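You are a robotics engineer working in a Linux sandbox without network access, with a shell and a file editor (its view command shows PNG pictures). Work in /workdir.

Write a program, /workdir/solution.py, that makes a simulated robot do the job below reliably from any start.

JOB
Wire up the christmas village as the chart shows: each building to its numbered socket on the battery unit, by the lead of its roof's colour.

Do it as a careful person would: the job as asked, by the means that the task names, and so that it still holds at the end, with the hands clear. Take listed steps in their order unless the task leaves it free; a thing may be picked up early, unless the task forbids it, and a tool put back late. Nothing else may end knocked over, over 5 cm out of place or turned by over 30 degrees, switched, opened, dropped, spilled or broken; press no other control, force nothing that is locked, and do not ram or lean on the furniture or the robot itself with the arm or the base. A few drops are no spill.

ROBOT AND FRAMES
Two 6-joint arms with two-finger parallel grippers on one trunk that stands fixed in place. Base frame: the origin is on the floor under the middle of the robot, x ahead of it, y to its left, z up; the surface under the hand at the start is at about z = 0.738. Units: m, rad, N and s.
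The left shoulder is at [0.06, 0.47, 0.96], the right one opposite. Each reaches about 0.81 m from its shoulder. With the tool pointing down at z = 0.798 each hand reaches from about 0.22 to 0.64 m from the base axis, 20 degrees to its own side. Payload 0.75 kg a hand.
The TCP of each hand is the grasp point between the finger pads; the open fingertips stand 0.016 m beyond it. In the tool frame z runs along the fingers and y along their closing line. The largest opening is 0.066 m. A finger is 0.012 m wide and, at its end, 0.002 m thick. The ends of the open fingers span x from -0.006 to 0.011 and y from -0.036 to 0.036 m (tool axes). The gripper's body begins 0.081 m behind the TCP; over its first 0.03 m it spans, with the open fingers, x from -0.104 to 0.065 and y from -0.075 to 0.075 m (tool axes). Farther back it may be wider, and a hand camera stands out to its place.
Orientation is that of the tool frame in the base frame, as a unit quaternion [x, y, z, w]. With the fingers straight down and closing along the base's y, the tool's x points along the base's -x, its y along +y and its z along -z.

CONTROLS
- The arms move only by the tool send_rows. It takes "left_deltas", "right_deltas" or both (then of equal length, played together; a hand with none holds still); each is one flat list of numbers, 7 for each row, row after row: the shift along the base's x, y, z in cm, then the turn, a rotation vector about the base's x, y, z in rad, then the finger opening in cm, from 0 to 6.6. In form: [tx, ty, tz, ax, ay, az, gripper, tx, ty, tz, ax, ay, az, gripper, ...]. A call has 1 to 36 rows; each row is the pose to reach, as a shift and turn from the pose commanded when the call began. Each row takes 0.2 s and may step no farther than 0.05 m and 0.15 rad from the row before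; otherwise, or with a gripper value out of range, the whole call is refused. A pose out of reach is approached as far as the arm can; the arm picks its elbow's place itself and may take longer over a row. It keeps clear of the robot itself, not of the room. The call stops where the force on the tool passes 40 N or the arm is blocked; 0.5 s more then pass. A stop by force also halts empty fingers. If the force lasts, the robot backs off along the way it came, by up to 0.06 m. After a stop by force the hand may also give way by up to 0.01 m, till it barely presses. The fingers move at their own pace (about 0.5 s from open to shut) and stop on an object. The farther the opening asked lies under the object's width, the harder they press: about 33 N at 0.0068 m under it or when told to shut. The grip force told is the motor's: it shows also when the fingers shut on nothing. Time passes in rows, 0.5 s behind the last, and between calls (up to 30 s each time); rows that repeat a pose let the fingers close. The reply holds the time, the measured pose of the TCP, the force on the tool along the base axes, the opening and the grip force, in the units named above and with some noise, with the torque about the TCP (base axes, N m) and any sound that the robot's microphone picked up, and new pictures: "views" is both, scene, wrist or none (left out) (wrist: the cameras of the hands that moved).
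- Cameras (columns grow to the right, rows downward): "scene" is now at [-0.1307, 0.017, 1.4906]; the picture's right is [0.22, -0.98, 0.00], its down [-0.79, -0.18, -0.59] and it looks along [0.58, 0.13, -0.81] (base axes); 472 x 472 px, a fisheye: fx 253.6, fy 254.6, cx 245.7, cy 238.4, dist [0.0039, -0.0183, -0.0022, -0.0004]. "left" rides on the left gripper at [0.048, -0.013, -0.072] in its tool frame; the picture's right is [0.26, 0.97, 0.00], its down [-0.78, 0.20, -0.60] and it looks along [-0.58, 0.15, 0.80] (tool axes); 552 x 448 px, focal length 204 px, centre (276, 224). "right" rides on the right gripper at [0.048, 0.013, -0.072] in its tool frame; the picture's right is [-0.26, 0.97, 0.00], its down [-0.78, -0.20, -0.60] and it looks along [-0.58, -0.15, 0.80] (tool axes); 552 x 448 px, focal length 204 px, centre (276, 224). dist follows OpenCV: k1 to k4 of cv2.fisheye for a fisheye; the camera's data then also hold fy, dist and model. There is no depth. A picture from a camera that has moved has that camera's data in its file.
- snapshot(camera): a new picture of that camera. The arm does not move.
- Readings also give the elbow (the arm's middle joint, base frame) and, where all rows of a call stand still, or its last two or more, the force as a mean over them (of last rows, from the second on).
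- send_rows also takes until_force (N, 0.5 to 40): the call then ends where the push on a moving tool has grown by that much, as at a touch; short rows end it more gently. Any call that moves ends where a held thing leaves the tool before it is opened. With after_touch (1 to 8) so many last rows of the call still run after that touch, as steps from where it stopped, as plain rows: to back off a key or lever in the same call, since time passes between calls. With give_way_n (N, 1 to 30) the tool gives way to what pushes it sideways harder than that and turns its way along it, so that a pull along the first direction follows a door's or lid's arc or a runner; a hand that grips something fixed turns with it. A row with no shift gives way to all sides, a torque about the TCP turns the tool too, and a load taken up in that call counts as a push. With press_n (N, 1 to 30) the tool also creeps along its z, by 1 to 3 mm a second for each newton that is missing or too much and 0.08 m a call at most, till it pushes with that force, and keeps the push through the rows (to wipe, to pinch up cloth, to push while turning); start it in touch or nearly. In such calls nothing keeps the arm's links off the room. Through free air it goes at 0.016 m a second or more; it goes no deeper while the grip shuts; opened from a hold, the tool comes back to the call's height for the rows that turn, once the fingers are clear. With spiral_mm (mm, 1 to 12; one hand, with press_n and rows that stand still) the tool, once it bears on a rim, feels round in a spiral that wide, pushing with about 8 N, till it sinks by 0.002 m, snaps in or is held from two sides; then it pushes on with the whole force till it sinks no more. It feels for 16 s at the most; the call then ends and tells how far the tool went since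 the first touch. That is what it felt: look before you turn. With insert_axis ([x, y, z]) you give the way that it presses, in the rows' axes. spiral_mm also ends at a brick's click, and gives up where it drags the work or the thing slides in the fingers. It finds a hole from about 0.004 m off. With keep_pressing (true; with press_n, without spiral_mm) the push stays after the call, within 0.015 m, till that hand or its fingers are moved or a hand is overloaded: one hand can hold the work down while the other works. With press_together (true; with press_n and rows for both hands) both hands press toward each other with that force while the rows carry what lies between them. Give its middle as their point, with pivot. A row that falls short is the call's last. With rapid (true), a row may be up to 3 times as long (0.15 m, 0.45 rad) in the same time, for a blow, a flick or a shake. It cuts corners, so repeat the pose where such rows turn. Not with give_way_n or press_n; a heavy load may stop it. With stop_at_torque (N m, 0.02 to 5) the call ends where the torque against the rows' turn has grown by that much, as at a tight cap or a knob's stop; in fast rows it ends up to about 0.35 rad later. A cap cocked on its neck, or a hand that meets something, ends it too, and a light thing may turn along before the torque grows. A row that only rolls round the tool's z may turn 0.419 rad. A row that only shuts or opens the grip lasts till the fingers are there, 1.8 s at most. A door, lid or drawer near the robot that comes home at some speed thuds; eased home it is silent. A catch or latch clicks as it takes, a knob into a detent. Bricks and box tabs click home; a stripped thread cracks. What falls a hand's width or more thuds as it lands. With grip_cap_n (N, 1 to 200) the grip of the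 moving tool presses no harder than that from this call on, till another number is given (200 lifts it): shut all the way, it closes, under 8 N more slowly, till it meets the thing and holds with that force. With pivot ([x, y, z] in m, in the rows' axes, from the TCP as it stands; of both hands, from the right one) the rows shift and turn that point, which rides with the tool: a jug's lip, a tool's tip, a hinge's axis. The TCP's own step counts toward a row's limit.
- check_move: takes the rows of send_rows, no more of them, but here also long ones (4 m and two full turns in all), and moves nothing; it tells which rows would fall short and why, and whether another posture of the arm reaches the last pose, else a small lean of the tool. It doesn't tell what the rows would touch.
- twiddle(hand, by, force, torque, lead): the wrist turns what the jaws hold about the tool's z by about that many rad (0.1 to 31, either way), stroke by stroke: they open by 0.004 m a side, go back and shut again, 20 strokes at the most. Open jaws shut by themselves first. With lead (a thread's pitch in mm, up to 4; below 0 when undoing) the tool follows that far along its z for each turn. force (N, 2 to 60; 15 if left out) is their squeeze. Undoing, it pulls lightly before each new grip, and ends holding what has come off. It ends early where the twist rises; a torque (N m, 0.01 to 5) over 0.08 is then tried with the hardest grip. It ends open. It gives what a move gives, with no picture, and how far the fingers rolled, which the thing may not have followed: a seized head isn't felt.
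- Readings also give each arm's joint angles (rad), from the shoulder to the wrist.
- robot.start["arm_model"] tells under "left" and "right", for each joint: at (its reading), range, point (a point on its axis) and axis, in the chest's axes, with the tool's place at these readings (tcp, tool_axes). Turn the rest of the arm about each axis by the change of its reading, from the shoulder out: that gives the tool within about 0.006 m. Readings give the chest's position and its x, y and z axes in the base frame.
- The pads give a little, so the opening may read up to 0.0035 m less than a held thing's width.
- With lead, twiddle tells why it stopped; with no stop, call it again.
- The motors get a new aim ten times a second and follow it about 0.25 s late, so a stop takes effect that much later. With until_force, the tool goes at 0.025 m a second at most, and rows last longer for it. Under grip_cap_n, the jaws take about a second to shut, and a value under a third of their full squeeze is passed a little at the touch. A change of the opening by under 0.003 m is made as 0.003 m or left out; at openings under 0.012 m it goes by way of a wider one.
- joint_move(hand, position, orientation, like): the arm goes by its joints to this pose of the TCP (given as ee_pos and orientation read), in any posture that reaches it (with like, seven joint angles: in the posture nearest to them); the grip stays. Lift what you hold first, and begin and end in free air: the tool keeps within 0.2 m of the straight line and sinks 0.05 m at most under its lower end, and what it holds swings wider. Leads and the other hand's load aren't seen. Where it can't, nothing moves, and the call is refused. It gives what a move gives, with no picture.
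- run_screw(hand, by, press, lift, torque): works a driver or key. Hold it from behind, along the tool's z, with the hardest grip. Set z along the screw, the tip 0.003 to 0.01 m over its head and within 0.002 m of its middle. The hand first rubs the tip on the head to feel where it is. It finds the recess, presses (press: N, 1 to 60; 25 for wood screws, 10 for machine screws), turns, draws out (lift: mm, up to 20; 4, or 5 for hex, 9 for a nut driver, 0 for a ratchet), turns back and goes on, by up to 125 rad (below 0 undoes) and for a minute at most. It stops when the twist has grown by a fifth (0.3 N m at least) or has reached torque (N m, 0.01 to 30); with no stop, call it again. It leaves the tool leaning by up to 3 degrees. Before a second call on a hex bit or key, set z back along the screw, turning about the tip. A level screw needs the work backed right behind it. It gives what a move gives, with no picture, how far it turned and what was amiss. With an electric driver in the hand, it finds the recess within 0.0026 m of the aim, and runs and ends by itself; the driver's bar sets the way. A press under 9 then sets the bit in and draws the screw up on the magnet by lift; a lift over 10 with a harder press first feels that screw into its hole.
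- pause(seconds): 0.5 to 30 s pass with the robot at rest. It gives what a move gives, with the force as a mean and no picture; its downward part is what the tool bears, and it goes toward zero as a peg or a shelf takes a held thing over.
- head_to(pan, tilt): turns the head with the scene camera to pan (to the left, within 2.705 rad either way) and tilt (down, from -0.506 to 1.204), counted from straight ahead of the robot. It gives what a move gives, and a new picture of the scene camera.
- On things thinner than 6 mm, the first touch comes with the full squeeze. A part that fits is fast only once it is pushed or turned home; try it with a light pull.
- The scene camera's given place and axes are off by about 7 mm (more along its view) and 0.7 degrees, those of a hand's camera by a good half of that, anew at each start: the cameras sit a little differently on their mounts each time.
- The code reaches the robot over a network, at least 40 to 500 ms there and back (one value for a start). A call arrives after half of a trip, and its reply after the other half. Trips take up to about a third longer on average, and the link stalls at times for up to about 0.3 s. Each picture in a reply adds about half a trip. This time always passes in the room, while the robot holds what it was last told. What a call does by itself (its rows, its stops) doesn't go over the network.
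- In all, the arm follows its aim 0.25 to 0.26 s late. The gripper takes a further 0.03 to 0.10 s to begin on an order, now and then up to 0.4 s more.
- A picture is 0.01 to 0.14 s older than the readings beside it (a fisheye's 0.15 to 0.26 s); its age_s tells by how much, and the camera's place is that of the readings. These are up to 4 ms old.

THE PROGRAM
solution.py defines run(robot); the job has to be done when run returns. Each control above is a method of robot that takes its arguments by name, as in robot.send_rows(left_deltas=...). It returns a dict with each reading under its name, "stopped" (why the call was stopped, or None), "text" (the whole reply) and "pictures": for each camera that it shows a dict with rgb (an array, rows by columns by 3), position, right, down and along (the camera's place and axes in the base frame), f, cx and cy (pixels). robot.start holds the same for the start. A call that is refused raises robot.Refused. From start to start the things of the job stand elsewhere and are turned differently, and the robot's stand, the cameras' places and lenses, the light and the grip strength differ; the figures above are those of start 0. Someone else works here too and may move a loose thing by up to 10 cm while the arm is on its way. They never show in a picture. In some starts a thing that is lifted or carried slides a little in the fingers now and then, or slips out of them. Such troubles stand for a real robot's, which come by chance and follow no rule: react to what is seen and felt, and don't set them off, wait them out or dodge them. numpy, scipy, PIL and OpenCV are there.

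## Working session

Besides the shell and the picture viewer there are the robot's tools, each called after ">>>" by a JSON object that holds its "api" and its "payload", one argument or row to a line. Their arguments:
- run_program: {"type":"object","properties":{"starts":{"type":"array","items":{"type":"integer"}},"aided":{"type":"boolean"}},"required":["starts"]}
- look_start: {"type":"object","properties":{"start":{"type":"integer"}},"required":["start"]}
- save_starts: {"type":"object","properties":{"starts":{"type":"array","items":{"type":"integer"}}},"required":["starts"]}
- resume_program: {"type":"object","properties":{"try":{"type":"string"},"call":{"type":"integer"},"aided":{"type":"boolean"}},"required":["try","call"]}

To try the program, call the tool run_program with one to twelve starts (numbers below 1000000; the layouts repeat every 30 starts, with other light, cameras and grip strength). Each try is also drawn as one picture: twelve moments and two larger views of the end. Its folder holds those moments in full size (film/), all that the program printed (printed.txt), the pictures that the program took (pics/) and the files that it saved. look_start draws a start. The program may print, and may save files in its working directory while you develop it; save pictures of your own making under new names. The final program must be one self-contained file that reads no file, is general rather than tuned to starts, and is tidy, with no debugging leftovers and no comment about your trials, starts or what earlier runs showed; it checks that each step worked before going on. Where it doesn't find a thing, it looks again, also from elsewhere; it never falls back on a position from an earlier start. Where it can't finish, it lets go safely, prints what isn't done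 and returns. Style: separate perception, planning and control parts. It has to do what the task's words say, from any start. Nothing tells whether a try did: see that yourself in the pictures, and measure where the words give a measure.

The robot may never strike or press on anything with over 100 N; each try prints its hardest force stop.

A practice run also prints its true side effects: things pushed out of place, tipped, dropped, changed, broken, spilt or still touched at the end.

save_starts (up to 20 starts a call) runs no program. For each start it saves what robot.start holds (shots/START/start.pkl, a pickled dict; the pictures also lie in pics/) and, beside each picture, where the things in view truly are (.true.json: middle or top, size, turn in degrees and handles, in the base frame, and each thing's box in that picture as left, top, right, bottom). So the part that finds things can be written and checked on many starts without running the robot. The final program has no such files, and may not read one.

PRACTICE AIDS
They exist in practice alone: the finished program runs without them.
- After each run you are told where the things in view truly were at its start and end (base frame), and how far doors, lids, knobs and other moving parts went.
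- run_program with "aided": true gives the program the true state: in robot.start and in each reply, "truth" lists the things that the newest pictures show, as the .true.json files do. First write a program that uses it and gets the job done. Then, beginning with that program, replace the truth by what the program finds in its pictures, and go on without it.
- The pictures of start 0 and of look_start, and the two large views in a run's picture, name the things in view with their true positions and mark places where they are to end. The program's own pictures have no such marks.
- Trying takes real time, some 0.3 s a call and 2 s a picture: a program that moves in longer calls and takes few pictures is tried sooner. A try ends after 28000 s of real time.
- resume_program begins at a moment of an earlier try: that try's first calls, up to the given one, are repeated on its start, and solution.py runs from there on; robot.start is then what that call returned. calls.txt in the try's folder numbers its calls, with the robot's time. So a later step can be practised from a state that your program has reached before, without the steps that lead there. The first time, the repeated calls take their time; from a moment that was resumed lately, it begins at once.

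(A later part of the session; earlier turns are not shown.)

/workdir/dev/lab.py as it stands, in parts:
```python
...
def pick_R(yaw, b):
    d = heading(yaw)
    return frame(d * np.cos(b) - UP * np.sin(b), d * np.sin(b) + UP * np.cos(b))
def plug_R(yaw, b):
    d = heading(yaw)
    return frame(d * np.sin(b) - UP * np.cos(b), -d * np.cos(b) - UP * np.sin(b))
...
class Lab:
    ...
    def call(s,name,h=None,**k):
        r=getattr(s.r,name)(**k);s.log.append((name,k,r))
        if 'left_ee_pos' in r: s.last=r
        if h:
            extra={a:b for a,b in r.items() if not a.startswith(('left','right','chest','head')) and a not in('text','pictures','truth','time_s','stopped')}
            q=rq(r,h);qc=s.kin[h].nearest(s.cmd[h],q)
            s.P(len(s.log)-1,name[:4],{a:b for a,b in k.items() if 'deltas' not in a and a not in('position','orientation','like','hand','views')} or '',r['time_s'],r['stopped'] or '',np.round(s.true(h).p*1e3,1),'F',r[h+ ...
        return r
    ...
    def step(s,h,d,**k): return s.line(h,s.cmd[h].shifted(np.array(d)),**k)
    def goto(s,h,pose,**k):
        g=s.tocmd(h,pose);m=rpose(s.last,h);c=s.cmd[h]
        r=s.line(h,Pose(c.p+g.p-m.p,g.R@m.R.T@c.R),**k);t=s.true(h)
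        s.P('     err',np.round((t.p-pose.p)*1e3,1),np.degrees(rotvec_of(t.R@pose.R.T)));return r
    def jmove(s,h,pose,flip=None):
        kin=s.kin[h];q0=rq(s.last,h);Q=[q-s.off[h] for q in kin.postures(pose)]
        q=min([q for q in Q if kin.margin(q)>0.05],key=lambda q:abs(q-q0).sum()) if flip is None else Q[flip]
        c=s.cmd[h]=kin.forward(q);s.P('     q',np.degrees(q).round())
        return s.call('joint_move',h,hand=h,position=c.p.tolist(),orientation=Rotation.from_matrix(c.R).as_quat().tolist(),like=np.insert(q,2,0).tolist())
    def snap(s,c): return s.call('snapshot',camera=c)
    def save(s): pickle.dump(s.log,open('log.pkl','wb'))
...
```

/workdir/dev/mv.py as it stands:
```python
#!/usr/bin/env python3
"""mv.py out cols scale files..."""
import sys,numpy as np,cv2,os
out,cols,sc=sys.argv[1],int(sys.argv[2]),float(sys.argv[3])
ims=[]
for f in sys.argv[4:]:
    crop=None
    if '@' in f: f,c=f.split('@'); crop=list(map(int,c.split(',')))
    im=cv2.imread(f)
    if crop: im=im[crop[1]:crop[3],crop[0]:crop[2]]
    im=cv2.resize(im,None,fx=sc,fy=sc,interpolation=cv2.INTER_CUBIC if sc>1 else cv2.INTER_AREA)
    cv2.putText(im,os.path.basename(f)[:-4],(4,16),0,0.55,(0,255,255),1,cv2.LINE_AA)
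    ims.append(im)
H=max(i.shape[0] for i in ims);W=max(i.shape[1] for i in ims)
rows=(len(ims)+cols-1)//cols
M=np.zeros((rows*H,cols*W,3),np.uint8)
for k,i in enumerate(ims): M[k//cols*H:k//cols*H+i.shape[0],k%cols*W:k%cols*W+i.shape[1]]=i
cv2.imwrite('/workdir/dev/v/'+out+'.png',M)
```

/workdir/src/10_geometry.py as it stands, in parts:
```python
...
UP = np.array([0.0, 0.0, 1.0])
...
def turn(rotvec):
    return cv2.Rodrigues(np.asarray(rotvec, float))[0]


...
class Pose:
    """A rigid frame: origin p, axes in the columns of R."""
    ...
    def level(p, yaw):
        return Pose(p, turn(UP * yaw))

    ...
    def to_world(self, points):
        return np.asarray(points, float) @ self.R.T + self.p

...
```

View /workdir/dev/v/a.png

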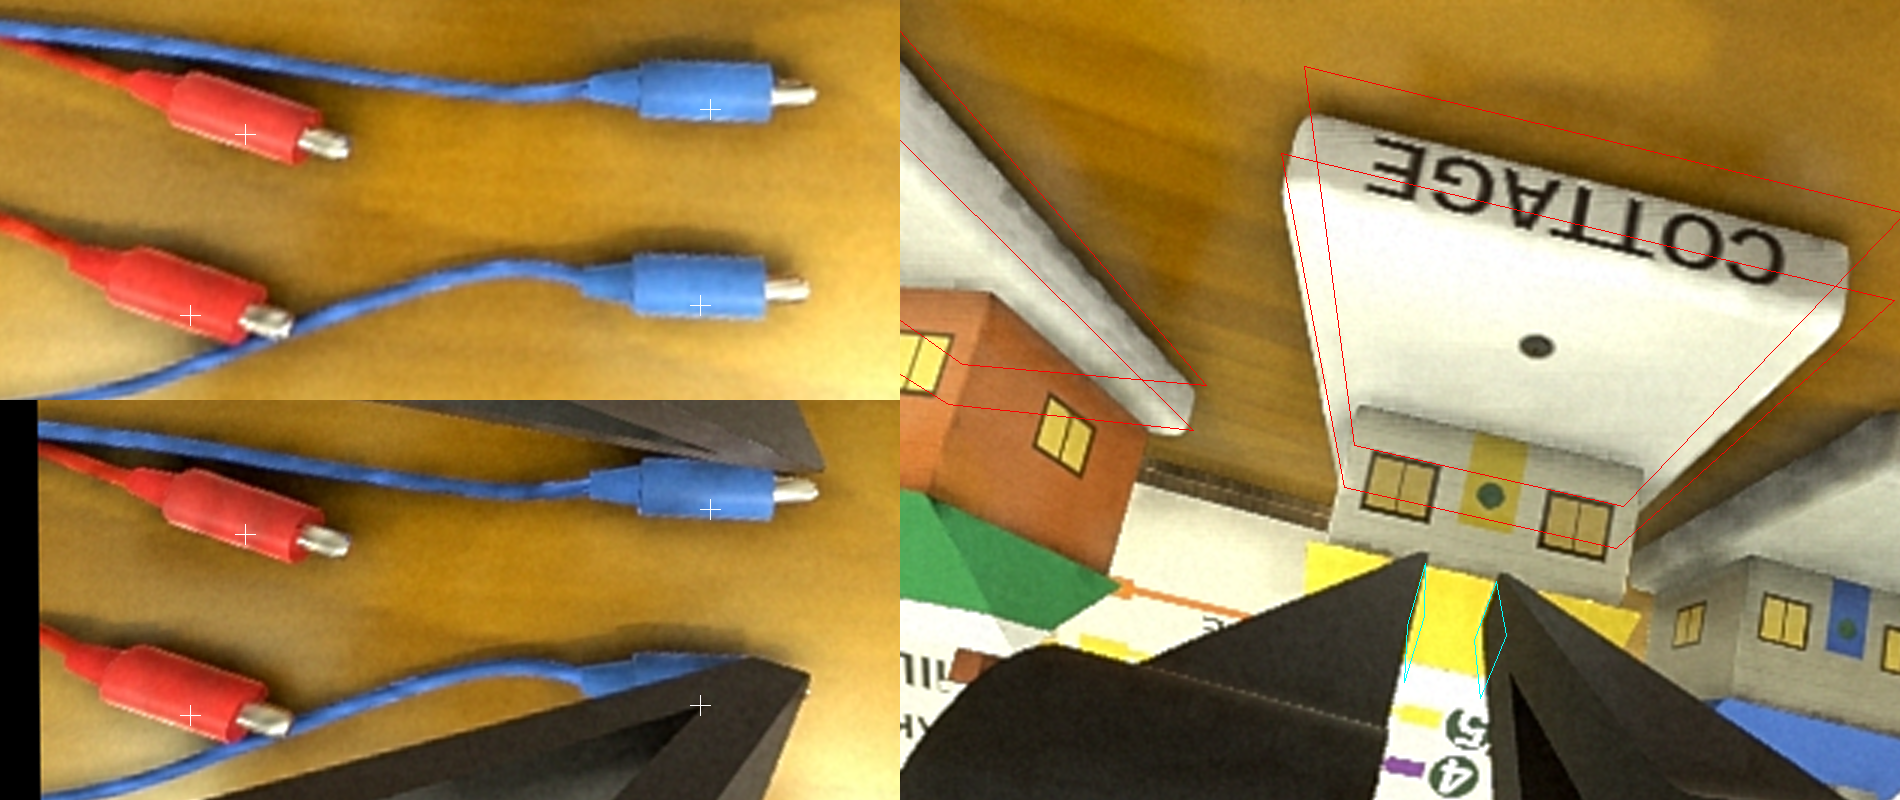

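```bash
cd /workdir && cat > solution.py <<'E'
import sys; sys.path.insert(0,'/workdir/dev')
from lab import *
def run(robot):
    g = Lab(robot,0); h='left'
    try:
        b=np.radians(46); R=pick_R(np.radians(-92),b); G=np.array([-.0017,0,.0118])
        P=np.array([0.3318,0.141,0.744])
        at=lambda p,R: Pose(p-R@G,R)
        g.jmove('right',Pose([0.27,0.0,0.84],plug_R(np.radians(55),np.radians(35))))
        g.jmove(h,at(P+UP*.08,R))
        g.goto(h,at(P+UP*.03,R),grip=2.8,views='wrist')
        g.goto(h,at(P+UP*.012,R),views='wrist')
        g.goto(h,at(P+UP*.004,R))
        for i in range(5): g.step(h,[0,0,-.002],hold=1)
        g.snap(h);g.snap('right')
        g.step(h,[0,0,0],grip=0,hold=3,views='wrist')
        g.P(g.last['text'])
        g.step(h,[0,0,0.06],views='wrist');g.snap('right')
        g.step(h,[0,0,0.07])
        S=Pose.level([.416+.00115,.058+.0002,.7736],np.radians(8.3)).to_world([.0067,.1,0])
        R=plug_R(np.radians(-10),b)
        g.P(S)
        g.jmove(h,at(S+UP*.09,R),flip=1)
        g.goto(h,at(S+UP*.055,R),views='wrist');g.snap('right')
        g.P([t for t in g.last['truth'] if t['name']=='blue plug'])
        for ax in range(3):
            for d in [2,2,2,2,2,-2,-2,-2,-2,-2,-2,-2,2,2]:
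                g.step(h,np.eye(3)[ax]*d*.001)
        g.goto(h,at(S+UP*.04,R),views='wrist')
        g.goto(h,at(S+UP*.03,R),views='wrist');g.snap('right')
        g.P([t for t in g.last['truth'] if t['name']=='blue plug'])
        pickle.dump(g.cmd,open('cmd.pkl','wb'))
    finally:
        g.save()
E
```

```text
(no output)
```

>>> {"api": "run_program", "payload": {
  "starts": [0],
  "aided": true
}}

```text
start 0: the program ran to its end; ended at 75 s after 64 calls; force stops 1, the hardest at 44 N; side effects: none; picture: runs/006_start0/film.png
truly, at the start (base frame, m): red lead middle [0.354, 0.387, 0.74]; red plug middle [0.287, 0.242, 0.744], turned 162.0 degrees; red plug middle [0.323, 0.231, 0.744], turned 162.0 degrees; blue lead middle [0.303, 0.279, 0.741]; blue plug middle [0.289, 0.14, 0.744], turned 178.0 degrees; blue plug middle [0.328, 0.138, 0.744], turned 178.0 degrees; yellow lead middle [0.465, 0.38, 0.74]; yellow plug middle [0.438, 0.239, 0.744], turned 176.0 degrees; yellow plug middle [0.474, 0.236, 0.744], turned 176.0 degrees; green lead middle [0.317, -0.203, 0.74]; green plug middle [0.246, -0.078, 0.744], turned 23.0 degrees; green plug middle [0.281, -0.064, 0.744], turned 23.0 degrees; orange lead middle [0.329, -0.306, 0.741]; orange plug middle [0.339, -0.164, 0.744], turned -15.0 degrees; orange plug middle [0.38, -0.17, 0.744], turned -5.0 degrees; purple lead middle [0.443, -0.313, 0.74]
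truly, at the end (base frame, m): red lead middle [0.354, 0.387, 0.74]; red plug middle [0.323, 0.231, 0.744], turned 162.0 degrees; blue lead middle [0.303, 0.279, 0.741]; blue plug middle [0.289, 0.14, 0.744], turned 178.0 degrees; blue plug middle [0.327, 0.138, 0.744], turned 178.0 degrees; yellow lead middle [0.465, 0.38, 0.74]; yellow plug middle [0.438, 0.239, 0.744], turned 176.0 degrees; yellow plug middle [0.474, 0.236, 0.744], turned 176.0 degrees; green lead middle [0.317, -0.203, 0.74]; green plug middle [0.281, -0.064, 0.744], turned 23.0 degrees; orange lead middle [0.329, -0.306, 0.741]; purple lead middle [0.443, -0.313, 0.74]; battery unit middle [0.416, 0.057, 0.756], turned -82.0 degrees; model cottage middle [0.572, 0.131, 0.787], turned -87.0 degrees; model church middle [0.608, 0.262, 0.817], turned -94.0 degrees; model school middle [0.576, -0.031, 0.793], turned -73.0 degrees
```

```bash
cd /workdir; grep -v -E '^(left|right|chest|head|time)' runs/006_start0/lab.txt | cut -c1-260; ls runs/006_start0/pics/*.png | xargs -n1 basename | tr '\n' ' '
```

```text
     q [ 69.  25. 107. -32.  17.  40.]
1 join  2.5  [270.7  -5.1 825.7] F [0.4, 2.4, -1.0] w 0.066 0.1 cmd-q [  6 -26  -1  -5  -2   5] 
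     q [ 32.  20. 124.  81.  40.  54.]
2 join  5.2  [332.7 150.  831.2] F [0.9, 0.5, 1.7] w 0.066 0.1 cmd-q [ 5 -5  2 12  0  2] 
3 send  6.7  [329.6 150.  781.5] F [-0.6, 0.5, 0.9] w 0.0281 0.1 cmd-q [  4  -8  -3  14   3 -11] 
     err [-2.5  2.  -2.1] [0.37 0.73 0.42]
4 send  8.0  [330.1 148.9 767.5] F [-7.8, 10.5, 12.9] w 0.0269 0.0 cmd-q [  4   2 -12  12   3 -10] 
     err [-2.   0.9  1.8] [-0.02  0.03 -0.08]
5 send  9.5 stopped in row 1 (left hand): the force on the tool passed its limit at 44 N (the readings are from after the stop); the commanded pose is now the measured one [330.7 148.7 767.6] F [-3.7, 3.1, 2.6] w 0.0274 0.1 cmd-q [ 11  29 -25  27 -17  -9] {'st
     err [-1.3  0.7 10. ] [-1.06 -0.27 -0.75]
6 send  10.8  [330.8 149.1 766.8] F [-2.4, 3.3, 4.7] w 0.0275 0.1 cmd-q [ 11  36 -27  34 -11 -22] {'stops so far': '1, the hardest at 44 N'}
7 send  12.1  [331.1 149.1 766.7] F [-3.8, 3.6, 6.1] w 0.0272 0.1 cmd-q [ 11  42 -30  33 -11 -23] {'stops so far': '1, the hardest at 44 N'}
8 send  13.3  [331.2 149.2 766.8] F [-7.7, 8.5, 12.6] w 0.0269 0.1 cmd-q [ 13  46 -32  34 -11 -22] {'stops so far': '1, the hardest at 44 N'}
9 send  14.5  [331.2 149.3 766.8] F [-7.7, 9.2, 15.3] w 0.0267 0.1 cmd-q [ 13  53 -33  38 -12 -24] {'stops so far': '1, the hardest at 44 N'}
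10 send  15.8  [331.5 149.2 766.8] F [-11.0, 13.9, 21.0] w 0.0264 0.0 cmd-q [ 15  57 -35  41 -15 -25] {'stops so far': '1, the hardest at 44 N'}
13 send  18.8  [332.  149.7 762.1] F [-1.0, 1.7, 5.7] w 0.0 23.8 cmd-q [ 15  44 -33  25 -13 -15] {'stops so far': '1, the hardest at 44 N'}
stops so far: 1, the hardest at 44 N
14 send  20.4  [336.5 147.7 815.2] F [2.1, -1.9, -1.0] w 0.0 23.7 cmd-q [ 15  18 -12  28 -17 -16] {'stops so far': '1, the hardest at 44 N'}
16 send  22.7  [335.8 148.7 883.8] F [-0.2, 0.6, -2.3] w 0.0 24.2 cmd-q [ 13  23 -18  32 -22 -28] {'stops so far': '1, the hardest at 44 N'}
[0.41 0.16 0.77]
     q [ 54.  17. 120. 103. -29. -69.]
17 join  25.5  [396.8 165.7 862.2] F [-2.0, 1.7, -0.3] w 0.0 23.6 cmd-q [  7  -5 -19   4 -10  -9] {'stops so far': '1, the hardest at 44 N'}
18 send  26.8  [398.6 160.4 836.2] F [0.0, 2.3, 0.6] w 0.0 24.1 cmd-q [  2  -5 -20  -1  -2  -3] {'stops so far': '1, the hardest at 44 N'}
     err [-1.2  0.6  0.6] [ 0.36 -0.12 -0.11]
[{'name': 'blue plug', 'centre': [0.289, 0.14, 0.744], 'size': [0.012, 0.012, 0.046], 'yaw': 178.0, 'tilt': 90, 'foot_top_z': [0.738, 0.75]}, {'name': 'blue plug', 'centre': [0.327, 0.138, 0.744], 'size': [0.012, 0.012, 0.046], 'yaw': 178.0, 'tilt': 90, 'foot_
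20 send  28.5  [399.4 159.8 835.4] F [-1.3, 1.5, 0.6] w 0.0 23.7 cmd-q [ -4  -6 -20   3   1  -8] {'stops so far': '1, the hardest at 44 N'}
21 send  29.6  [400.8 156.9 835.7] F [-2.2, 1.1, -0.2] w 0.0 24.1 cmd-q [ -9  -9 -15   2   1  -9] {'stops so far': '1, the hardest at 44 N'}
22 send  30.6  [403.  156.7 835. ] F [-2.5, 1.9, 1.0] w 0.0 24.1 cmd-q [ -8 -12 -15   3   1 -12] {'stops so far': '1, the hardest at 44 N'}
23 send  31.7  [405.  157.4 835.2] F [-2.1, 1.8, 0.6] w 0.0 24.7 cmd-q [ -6  -9 -16   4   0 -12] {'stops so far': '1, the hardest at 44 N'}
24 send  32.7  [407.2 157.5 835. ] F [-1.3, 1.8, 1.3] w 0.0 23.9 cmd-q [ -5 -10 -16   5  -1 -13] {'stops so far': '1, the hardest at 44 N'}
25 send  33.8  [407.2 157.5 835. ] F [-0.3, 1.0, 1.4] w 0.0 23.8 cmd-q [ -1 -12 -11   4  -3  -7] {'stops so far': '1, the hardest at 44 N'}
26 send  34.9  [407.5 157.7 835.3] F [0.6, 0.0, -0.9] w 0.0 24.0 cmd-q [  4 -15  -6   5  -4  -4] {'stops so far': '1, the hardest at 44 N'}
27 send  35.9  [406.8 156.4 835.6] F [1.6, -0.4, 0.3] w 0.0 24.1 cmd-q [  5 -17  -1   9  -6  -7] {'stops so far': '1, the hardest at 44 N'}
28 send  37.0  [404.9 156.7 834.8] F [1.6, -1.9, -0.2] w 0.0 24.4 cmd-q [  5 -20  -1   8  -4  -8] {'stops so far': '1, the hardest at 44 N'}
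29 send  38.0  [403.5 156.2 834.7] F [1.4, -1.0, -1.4] w 0.0 24.3 cmd-q [  5 -22   3   2  -5  -3] {'stops so far': '1, the hardest at 44 N'}
30 send  39.0  [400.6 157.  833. ] F [2.0, -1.6, -1.0] w 0.0 23.9 cmd-q [  5 -25   3  -2  -5   4] {'stops so far': '1, the hardest at 44 N'}
31 send  40.1  [399.3 157.6 831.8] F [3.3, -2.0, -1.1] w 0.0 24.1 cmd-q [  7 -27   1   3  -5   0] {'stops so far': '1, the hardest at 44 N'}
32 send  41.1  [399.1 157.7 831.6] F [1.4, -1.1, -2.4] w 0.0 24.3 cmd-q [  2 -25  -4   5  -3  -6] {'stops so far': '1, the hardest at 44 N'}
33 send  42.3  [398.9 157.9 831.4] F [-0.5, -1.3, -1.0] w 0.0 24.1 cmd-q [ -3 -22  -9   2   0  -6] {'stops so far': '1, the hardest at 44 N'}
34 send  43.3  [399.1 157.3 832. ] F [1.6, -2.1, -0.9] w 0.0 24.1 cmd-q [ -6 -25  -2  -2   0   1] {'stops so far': '1, the hardest at 44 N'}
35 send  44.4  [399.  158.5 831.7] F [1.8, -2.4, -0.8] w 0.0 24.1 cmd-q [ -6 -26  -1   2   1  -2] {'stops so far': '1, the hardest at 44 N'}
36 send  45.4  [399.1 159.7 831.4] F [2.3, -2.9, -0.8] w 0.0 23.8 cmd-q [ -8 -30   2   1   2  -1] {'stops so far': '1, the hardest at 44 N'}
37 send  46.5  [398.9 162.4 831.3] F [1.7, -3.0, -1.1] w 0.0 24.4 cmd-q [ -8 -28   0   4   0  -3] {'stops so far': '1, the hardest at 44 N'}
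38 send  47.5  [400.4 164.5 832. ] F [1.9, -1.8, -2.0] w 0.0 24.2 cmd-q [ -4 -28   1   1  -1   0] {'stops so far': '1, the hardest at 44 N'}
39 send  48.5  [400.  165.1 831.5] F [0.6, -0.2, -1.5] w 0.0 24.0 cmd-q [ -1 -24  -5   1  -3  -1] {'stops so far': '1, the hardest at 44 N'}
40 send  49.5  [399.4 165.5 831.2] F [-0.6, 0.3, -0.9] w 0.0 23.3 cmd-q [  2 -21 -12   3  -5  -5] {'stops so far': '1, the hardest at 44 N'}
41 send  50.6  [399.4 165.  831.5] F [-0.6, 1.6, -1.1] w 0.0 24.3 cmd-q [  5 -17 -16   7  -4  -9] {'stops so far': '1, the hardest at 44 N'}
42 send  51.8  [399.5 162.7 833.2] F [-1.3, 1.9, -0.2] w 0.0 23.9 cmd-q [  4 -14 -16   3  -3  -6] {'stops so far': '1, the hardest at 44 N'}
43 send  52.8  [399.8 160.1 834.8] F [-0.7, 2.9, -0.2] w 0.0 24.5 cmd-q [  4 -10 -15   0  -4  -4] {'stops so far': '1, the hardest at 44 N'}
44 send  53.9  [400.6 157.5 836. ] F [-0.4, 2.5, 1.1] w 0.0 24.0 cmd-q [  4  -9 -12   1  -4  -5] {'stops so far': '1, the hardest at 44 N'}
45 send  55.0  [401.3 156.5 836.3] F [-1.0, 2.9, 1.2] w 0.0 24.3 cmd-q [  7  -7 -15   4  -4  -6] {'stops so far': '1, the hardest at 44 N'}
46 send  56.0  [401.1 155.6 836.6] F [0.9, -0.5, 1.2] w 0.0 24.4 cmd-q [  2 -12  -7   1  -2   2] {'stops so far': '1, the hardest at 44 N'}
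47 send  57.1  [401.2 155.1 836.8] F [0.9, -1.9, 0.7] w 0.0 23.5 cmd-q [ -2 -15  -1  -3   0   6] {'stops so far': '1, the hardest at 44 N'}
48 send  58.1  [401.  155.4 836.5] F [1.7, -0.9, -1.1] w 0.0 23.5 cmd-q [ -2 -21  -1   4   0  -6] {'stops so far': '1, the hardest at 44 N'}
49 send  59.3  [400.4 156.2 835.8] F [0.8, -1.4, -2.0] w 0.0 24.3 cmd-q [ -2 -26  -2   5  -1  -7] {'stops so far': '1, the hardest at 44 N'}
50 send  60.3  [400.3 156.4 836.4] F [0.7, -1.4, -1.7] w 0.0 24.2 cmd-q [ -2 -28  -2   7  -1 -12] {'stops so far': '1, the hardest at 44 N'}
51 send  61.5  [400.1 156.5 838.4] F [0.6, -1.5, -1.7] w 0.0 24.4 cmd-q [ -2 -29  -3   8  -2  -8] {'stops so far': '1, the hardest at 44 N'}
52 send  62.6  [399.8 156.5 840.5] F [1.5, -0.7, -1.7] w 0.0 24.1 cmd-q [ -2 -27  -4   5  -3  -7] {'stops so far': '1, the hardest at 44 N'}
53 send  63.7  [400.  156.3 840.9] F [1.5, -1.7, -0.2] w 0.0 23.9 cmd-q [ -2 -22  -3  -1  -2   6] {'stops so far': '1, the hardest at 44 N'}
54 send  64.8  [400.4 156.1 841.7] F [0.3, -1.4, 0.1] w 0.0 24.1 cmd-q [ -2 -16  -2  -3  -1   4] {'stops so far': '1, the hardest at 44 N'}
55 send  65.9  [401.2 155.  842.6] F [0.4, -1.3, 0.1] w 0.0 24.2 cmd-q [ -2 -11  -2   0  -1   3] {'stops so far': '1, the hardest at 44 N'}
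56 send  67.0  [401.6 154.4 842.3] F [0.4, -0.1, 2.0] w 0.0 23.5 cmd-q [-2 -7 -1  1  0  1] {'stops so far': '1, the hardest at 44 N'}
57 send  68.0  [401.7 154.2 839.5] F [0.1, -0.6, 1.7] w 0.0 23.7 cmd-q [-2 -8 -1  2  0 -3] {'stops so far': '1, the hardest at 44 N'}
58 send  69.1  [402.1 154.2 838.7] F [0.2, -0.6, 1.8] w 0.0 23.4 cmd-q [-2 -7  0  0  0 -2] {'stops so far': '1, the hardest at 44 N'}
59 send  70.1  [401.8 153.9 837.5] F [0.1, -1.3, 1.9] w 0.0 23.9 cmd-q [-2 -4  0 -4  1  5] {'stops so far': '1, the hardest at 44 N'}
60 send  71.1  [401.8 153.9 837.4] F [0.6, 0.4, -0.2] w 0.0 24.4 cmd-q [ -2 -10   0   7   0  -7] {'stops so far': '1, the hardest at 44 N'}
61 send  72.2  [401.4 154.9 836.7] F [1.5, -0.4, -0.5] w 0.0 24.0 cmd-q [ -2 -15  -1   4   0 -10] {'stops so far': '1, the hardest at 44 N'}
62 send  73.3  [398.7 158.3 824.6] F [-0.2, -0.8, 0.7] w 0.0 24.3 cmd-q [ -6  -6   1 -13   0  13] {'stops so far': '1, the hardest at 44 N'}
     err [-1.1 -1.5  4. ] [ 0.02 -0.09 -0.06]
63 send  74.5  [399.8 159.9 812. ] F [-0.1, -0.7, 1.6] w 0.0 24.3 cmd-q [-6 -2 -4 -3  0  4] {'stops so far': '1, the hardest at 44 N'}
     err [-0.1  0.1  1.4] [-0.17 -0.29 -0.22]
[{'name': 'blue plug', 'centre': [0.289, 0.14, 0.744], 'size': [0.012, 0.012, 0.046], 'yaw': 178.0, 'tilt': 90, 'foot_top_z': [0.738, 0.75]}, {'name': 'blue plug', 'centre': [0.327, 0.138, 0.744], 'size': [0.012, 0.012, 0.046], 'yaw': 178.0, 'tilt': 90, 'foot_
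000_left.png 000_right.png 000_scene.png 004_left.png 005_left.png 013_left.png 015_right.png 016_left.png 017_left.png 018_right.png 022_left.png 023_right.png 075_left.png 076_left.png 077_right.png 
```

```bash
cd /workdir/runs/006_start0/pics; ../../../dev/mv.py a 2 1.5 005_left.png 013_left.png 015_right.png 016_left.png
```

```text
(no output)
```

View /workdir/dev/v/a.png

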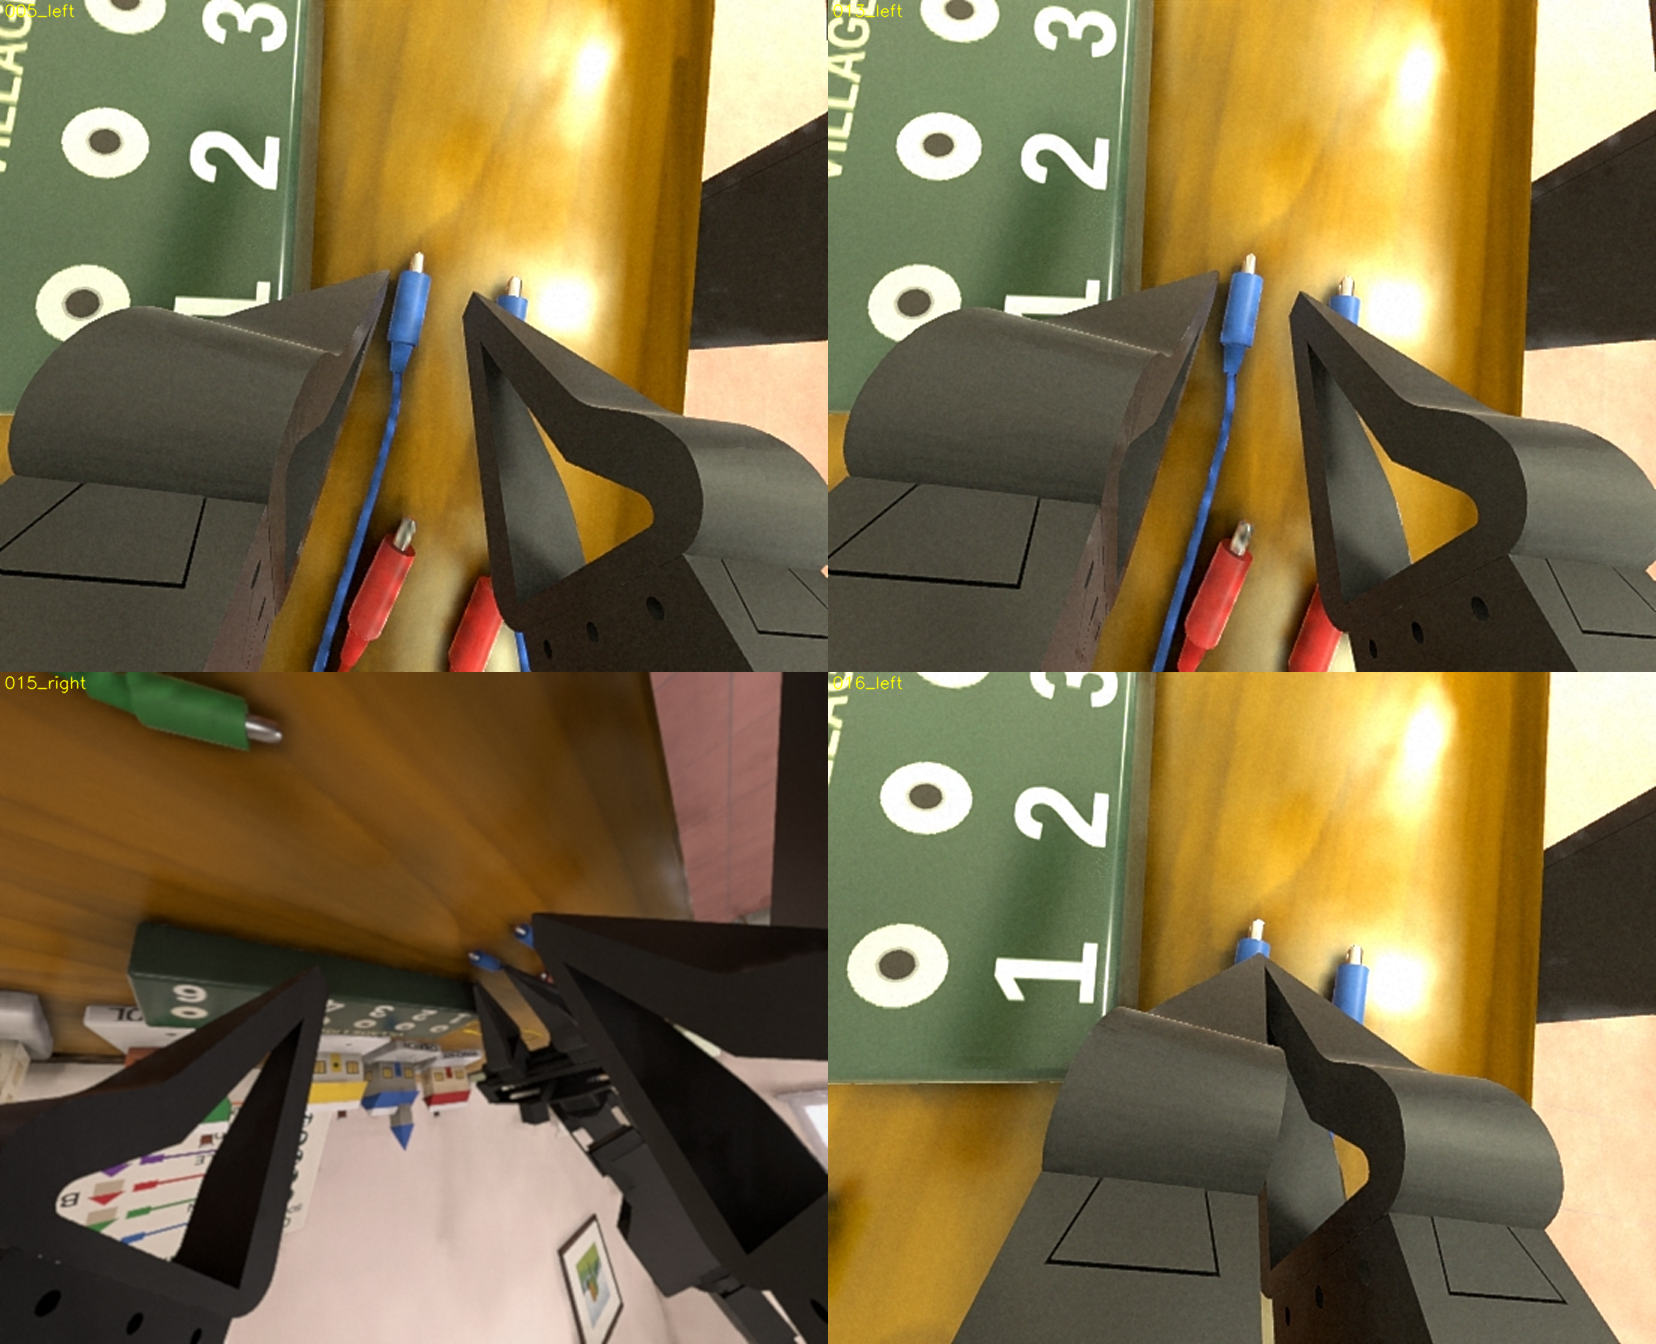

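```bash
cd /workdir && sed -i "s/a not in('text','pictures','truth','time_s','stopped')/a not in('text','pictures','truth','time_s','stopped','stops so far')/" dev/lab.py && cat > solution.py <<'E'
import sys; sys.path.insert(0,'/workdir/dev')
from lab import *
def run(robot):
    g = Lab(robot,0); h='left'
    try:
        g.jmove('right',Pose([0.30,-0.15,1.12],plug_R(np.radians(30),np.radians(75))))
        g.step('right',[0,0,0],grip=2.4,hold=2)
        g.jmove(h,Pose([0.40,0.11,1.12],plug_R(np.radians(-45),np.radians(90))@turn([0,0,np.pi/2])))
        for a in range(0,360,30):
            try:
                g.jmove('right',Pose([0.50,-0.02,1.05],plug_R(np.radians(a+5),0)));g.step('right',[0,0,0]);g.snap(h)
            except Exception as e: g.P(e)
        g.jmove(h,Pose([0.33,0.25,1.0],plug_R(np.radians(-45),np.radians(20))))
        b=np.radians(46); R=pick_R(np.radians(-92),b); G=np.array([-.0017,0,.0118])
        P=np.array([0.2925,0.143,0.744])
        at=lambda p,R: Pose(p-R@G,R)
        g.step('right',[0,0,0],grip=6.6)
        g.jmove('right',Pose([0.27,0.0,0.84],plug_R(np.radians(55),np.radians(35))))
        g.jmove(h,at(P+UP*.08,R))
        g.goto(h,at(P+UP*.03,R),grip=2.8,views='wrist')
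        g.goto(h,at(P+UP*.012,R),views='wrist')
        g.goto(h,at(P+UP*.004,R))
        for i in range(4): g.step(h,[0,0,-.002],hold=1)
        g.snap(h);g.snap('right')
        g.step(h,[0,0,0],grip=0,hold=3,views='wrist')
        g.step(h,[0,0,0.06],views='wrist');g.snap('right')
        g.step(h,[0,0,0.07])
        S=Pose.level([.416+.00115,.058+.0002,.7736],np.radians(8.3)).to_world([.0067,.1,0])
        R=plug_R(np.radians(-10),b)
        g.P(S*1e3)
        g.jmove(h,at(S+UP*.09,R),flip=1)
        g.goto(h,at(S+UP*.055,R),views='wrist');g.snap('right')
        g.P([t for t in g.last['truth'] if t['name']=='blue plug'])
        g.goto(h,at(S+UP*.04,R),views='wrist')
        g.goto(h,at(S+UP*.033,R),views='wrist');g.snap('right')
        g.P([t for t in g.last['truth'] if t['name']=='blue plug'])
        pickle.dump({k:(v.p,v.R) for k,v in g.cmd.items()},open('cmd.pkl','wb'))
    finally:
        g.save()
E
```

```text
(no output)
```

>>> {"api": "run_program", "payload": {
  "starts": [0],
  "aided": true
}}

```text
start 0: the program crashed; ended at 33 s after 21 calls; force stops 0; side effects: village blue lead a is still touched; picture: runs/007_start0/film.png
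truly, at the start (base frame, m): red lead middle [0.354, 0.387, 0.74]; red plug middle [0.287, 0.242, 0.744], turned 162.0 degrees; red plug middle [0.323, 0.231, 0.744], turned 162.0 degrees; blue lead middle [0.303, 0.279, 0.741]; blue plug middle [0.289, 0.14, 0.744], turned 178.0 degrees; blue plug middle [0.328, 0.138, 0.744], turned 178.0 degrees; yellow lead middle [0.465, 0.38, 0.74]; yellow plug middle [0.438, 0.239, 0.744], turned 176.0 degrees; yellow plug middle [0.474, 0.236, 0.744], turned 176.0 degrees; green lead middle [0.317, -0.203, 0.74]; green plug middle [0.246, -0.078, 0.744], turned 23.0 degrees; green plug middle [0.281, -0.064, 0.744], turned 23.0 degrees; orange lead middle [0.329, -0.306, 0.741]; orange plug middle [0.339, -0.164, 0.744], turned -15.0 degrees; orange plug middle [0.38, -0.17, 0.744], turned -5.0 degrees; purple lead middle [0.443, -0.313, 0.74]
truly, at the end (base frame, m): red lead middle [0.354, 0.387, 0.74]; red plug middle [0.287, 0.242, 0.744], turned 162.0 degrees; red plug middle [0.323, 0.231, 0.744], turned 162.0 degrees; blue lead middle [0.304, 0.268, 0.772]; blue plug middle [0.295, 0.139, 0.865], turned 179.0 degrees; blue plug middle [0.329, 0.138, 0.744], turned 178.0 degrees; yellow lead middle [0.465, 0.38, 0.74]; yellow plug middle [0.438, 0.239, 0.744], turned 176.0 degrees; green lead middle [0.317, -0.203, 0.74]; green plug middle [0.246, -0.078, 0.744], turned 23.0 degrees; green plug middle [0.281, -0.064, 0.744], turned 23.0 degrees; orange lead middle [0.329, -0.306, 0.741]; purple lead middle [0.443, -0.313, 0.74]; battery unit middle [0.416, 0.058, 0.756], turned -82.0 degrees; model cottage middle [0.572, 0.131, 0.787], turned -87.0 degrees; model school middle [0.576, -0.031, 0.793], turned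 -73.0 degrees
Traceback (most recent call last):
  File "solution.py", line 31, in run
    g.jmove(h,at(S+UP*.09,R),flip=1)
    ~~~~~~~^^^^^^^^^^^^^^^^^^^^^^^^^
  File "/workdir/dev/lab.py", line 61, in jmove
    return s.call('joint_move',h,hand=h,position=c.p.tolist(),orientation=Rotation.from_matrix(c.R).as_quat().tolist(),like=np.insert(q,2,0).tolist())
           ~~~~~~^^^^^^^^^^^^^^^^^^^^^^^^^^^^^^^^^^^^^^^^^^^^^^^^^^^^^^^^^^^^^^^^^^^^^^^^^^^^^^^^^^^^^^^^^^^^^^^^^^^^^^^^^^^^^^^^^^^^^^^^^^^^^^^^^^^^^
  File "/workdir/dev/lab.py", line 34, in call
    r=getattr(s.r,name)(**k);s.log.append((name,k,r))
Refused: it found no way there; nothing moved
```

```bash
cd /workdir && d=$(ls -d runs/* | tail -1); echo $d; tail -32 $d/lab.txt | cut -c1-420; ls $d/pics/*.png | xargs -n1 basename | tr '\n' ' '; cd $d/pics; ../../../dev/mv.py a 3 1 $(ls *.png | sed -n '4p;7p') $(ls *.png | tail -10)
```

```text
runs/007_start0
min() iterable argument is empty
min() iterable argument is empty
min() iterable argument is empty
min() iterable argument is empty
min() iterable argument is empty
min() iterable argument is empty
min() iterable argument is empty
min() iterable argument is empty
min() iterable argument is empty
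min() iterable argument is empty
     q [ 37. -13. 118.   5.  58.  -9.]
4 join  10.3  [324.5 250.9 987.5] F [-0.4, 0.4, -0.6] w 0.066 0.0 cmd-q [ -6 -15 -21  -2   0  10] 
5 send  12.1  [ 300.2 -148.6 1112. ] F [0.3, 2.0, -1.0] w 0.066 0.0 cmd-q [  1 -12  -4 -14   5   7] 
     q [ 69.  25. 107. -32.  17.  40.]
6 join  14.2  [265.4  -6.5 831.1] F [-0.5, -1.6, 0.0] w 0.066 0.0 cmd-q [ -6  -7 -15   6  -9  -9] 
     q [ 36.  16. 132.  88.  37.  49.]
7 join  16.9  [291.3 149.4 832. ] F [0.2, -0.6, 1.2] w 0.066 0.1 cmd-q [-3 -5  5 17 -1  1] 
8 send  18.4  [291.3 151.2 781.5] F [-0.6, -0.6, 1.9] w 0.0281 0.1 cmd-q [-3 -8 -2 -1  1  6] 
     err [-1.4  1.2 -2.1] [-0.05  0.56  0.65]
9 send  19.6  [289.5 154.5 765. ] F [-1.0, 0.9, 1.7] w 0.0281 0.0 cmd-q [ -1  -2 -18  -2   6  -2] 
     err [-3.2  4.5 -0.7] [0.65 0.6  0.6 ]
10 send  20.8  [291.9 150.  756.8] F [-1.3, -0.6, 1.4] w 0.0281 0.2 cmd-q [ -1  -6 -18  -2   0   3] 
     err [-0.9 -0.  -0.9] [-0.14  0.22 -0.15]
11 send  22.0  [293.2 149.3 755.3] F [-1.7, 0.5, 1.6] w 0.0281 0.1 cmd-q [ -1  -4 -15  -3   4   3] 
12 send  23.3  [293.1 149.6 754.1] F [-1.0, 0.0, 2.3] w 0.0281 0.1 cmd-q [ -1   0 -17   1   5   0] 
13 send  24.5  [293.7 149.5 751.9] F [-1.9, 1.1, 1.5] w 0.0281 0.0 cmd-q [ -1  -2 -15   0   7  -1] 
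14 send  25.8  [294.  149.  751.5] F [-1.7, 2.9, 4.6] w 0.0281 0.4 cmd-q [  1   2 -15   4   5  -2] 
17 send  28.8  [292.8 148.4 751.4] F [-2.3, 0.9, 4.1] w 0.0104 32.7 cmd-q [ -1   0 -15   4   0  -2] 
18 send  30.6  [300.7 145.5 808.5] F [1.0, -1.9, -2.3] w 0.0104 32.8 cmd-q [  1 -15   1   5   1  -5] 
20 send  32.9  [300.6 147.7 871.8] F [-0.1, -0.1, -1.0] w 0.0104 32.8 cmd-q [  1 -22 -19  -8   4  11] 
[409.34 158.12 773.6 ]
     q [ 54.  17. 120. 103. -29. -69.]
000_left.png 000_right.png 000_scene.png 010_left.png 011_left.png 019_left.png 020_right.png 021_left.png 022_left.png 023_right.png 
```

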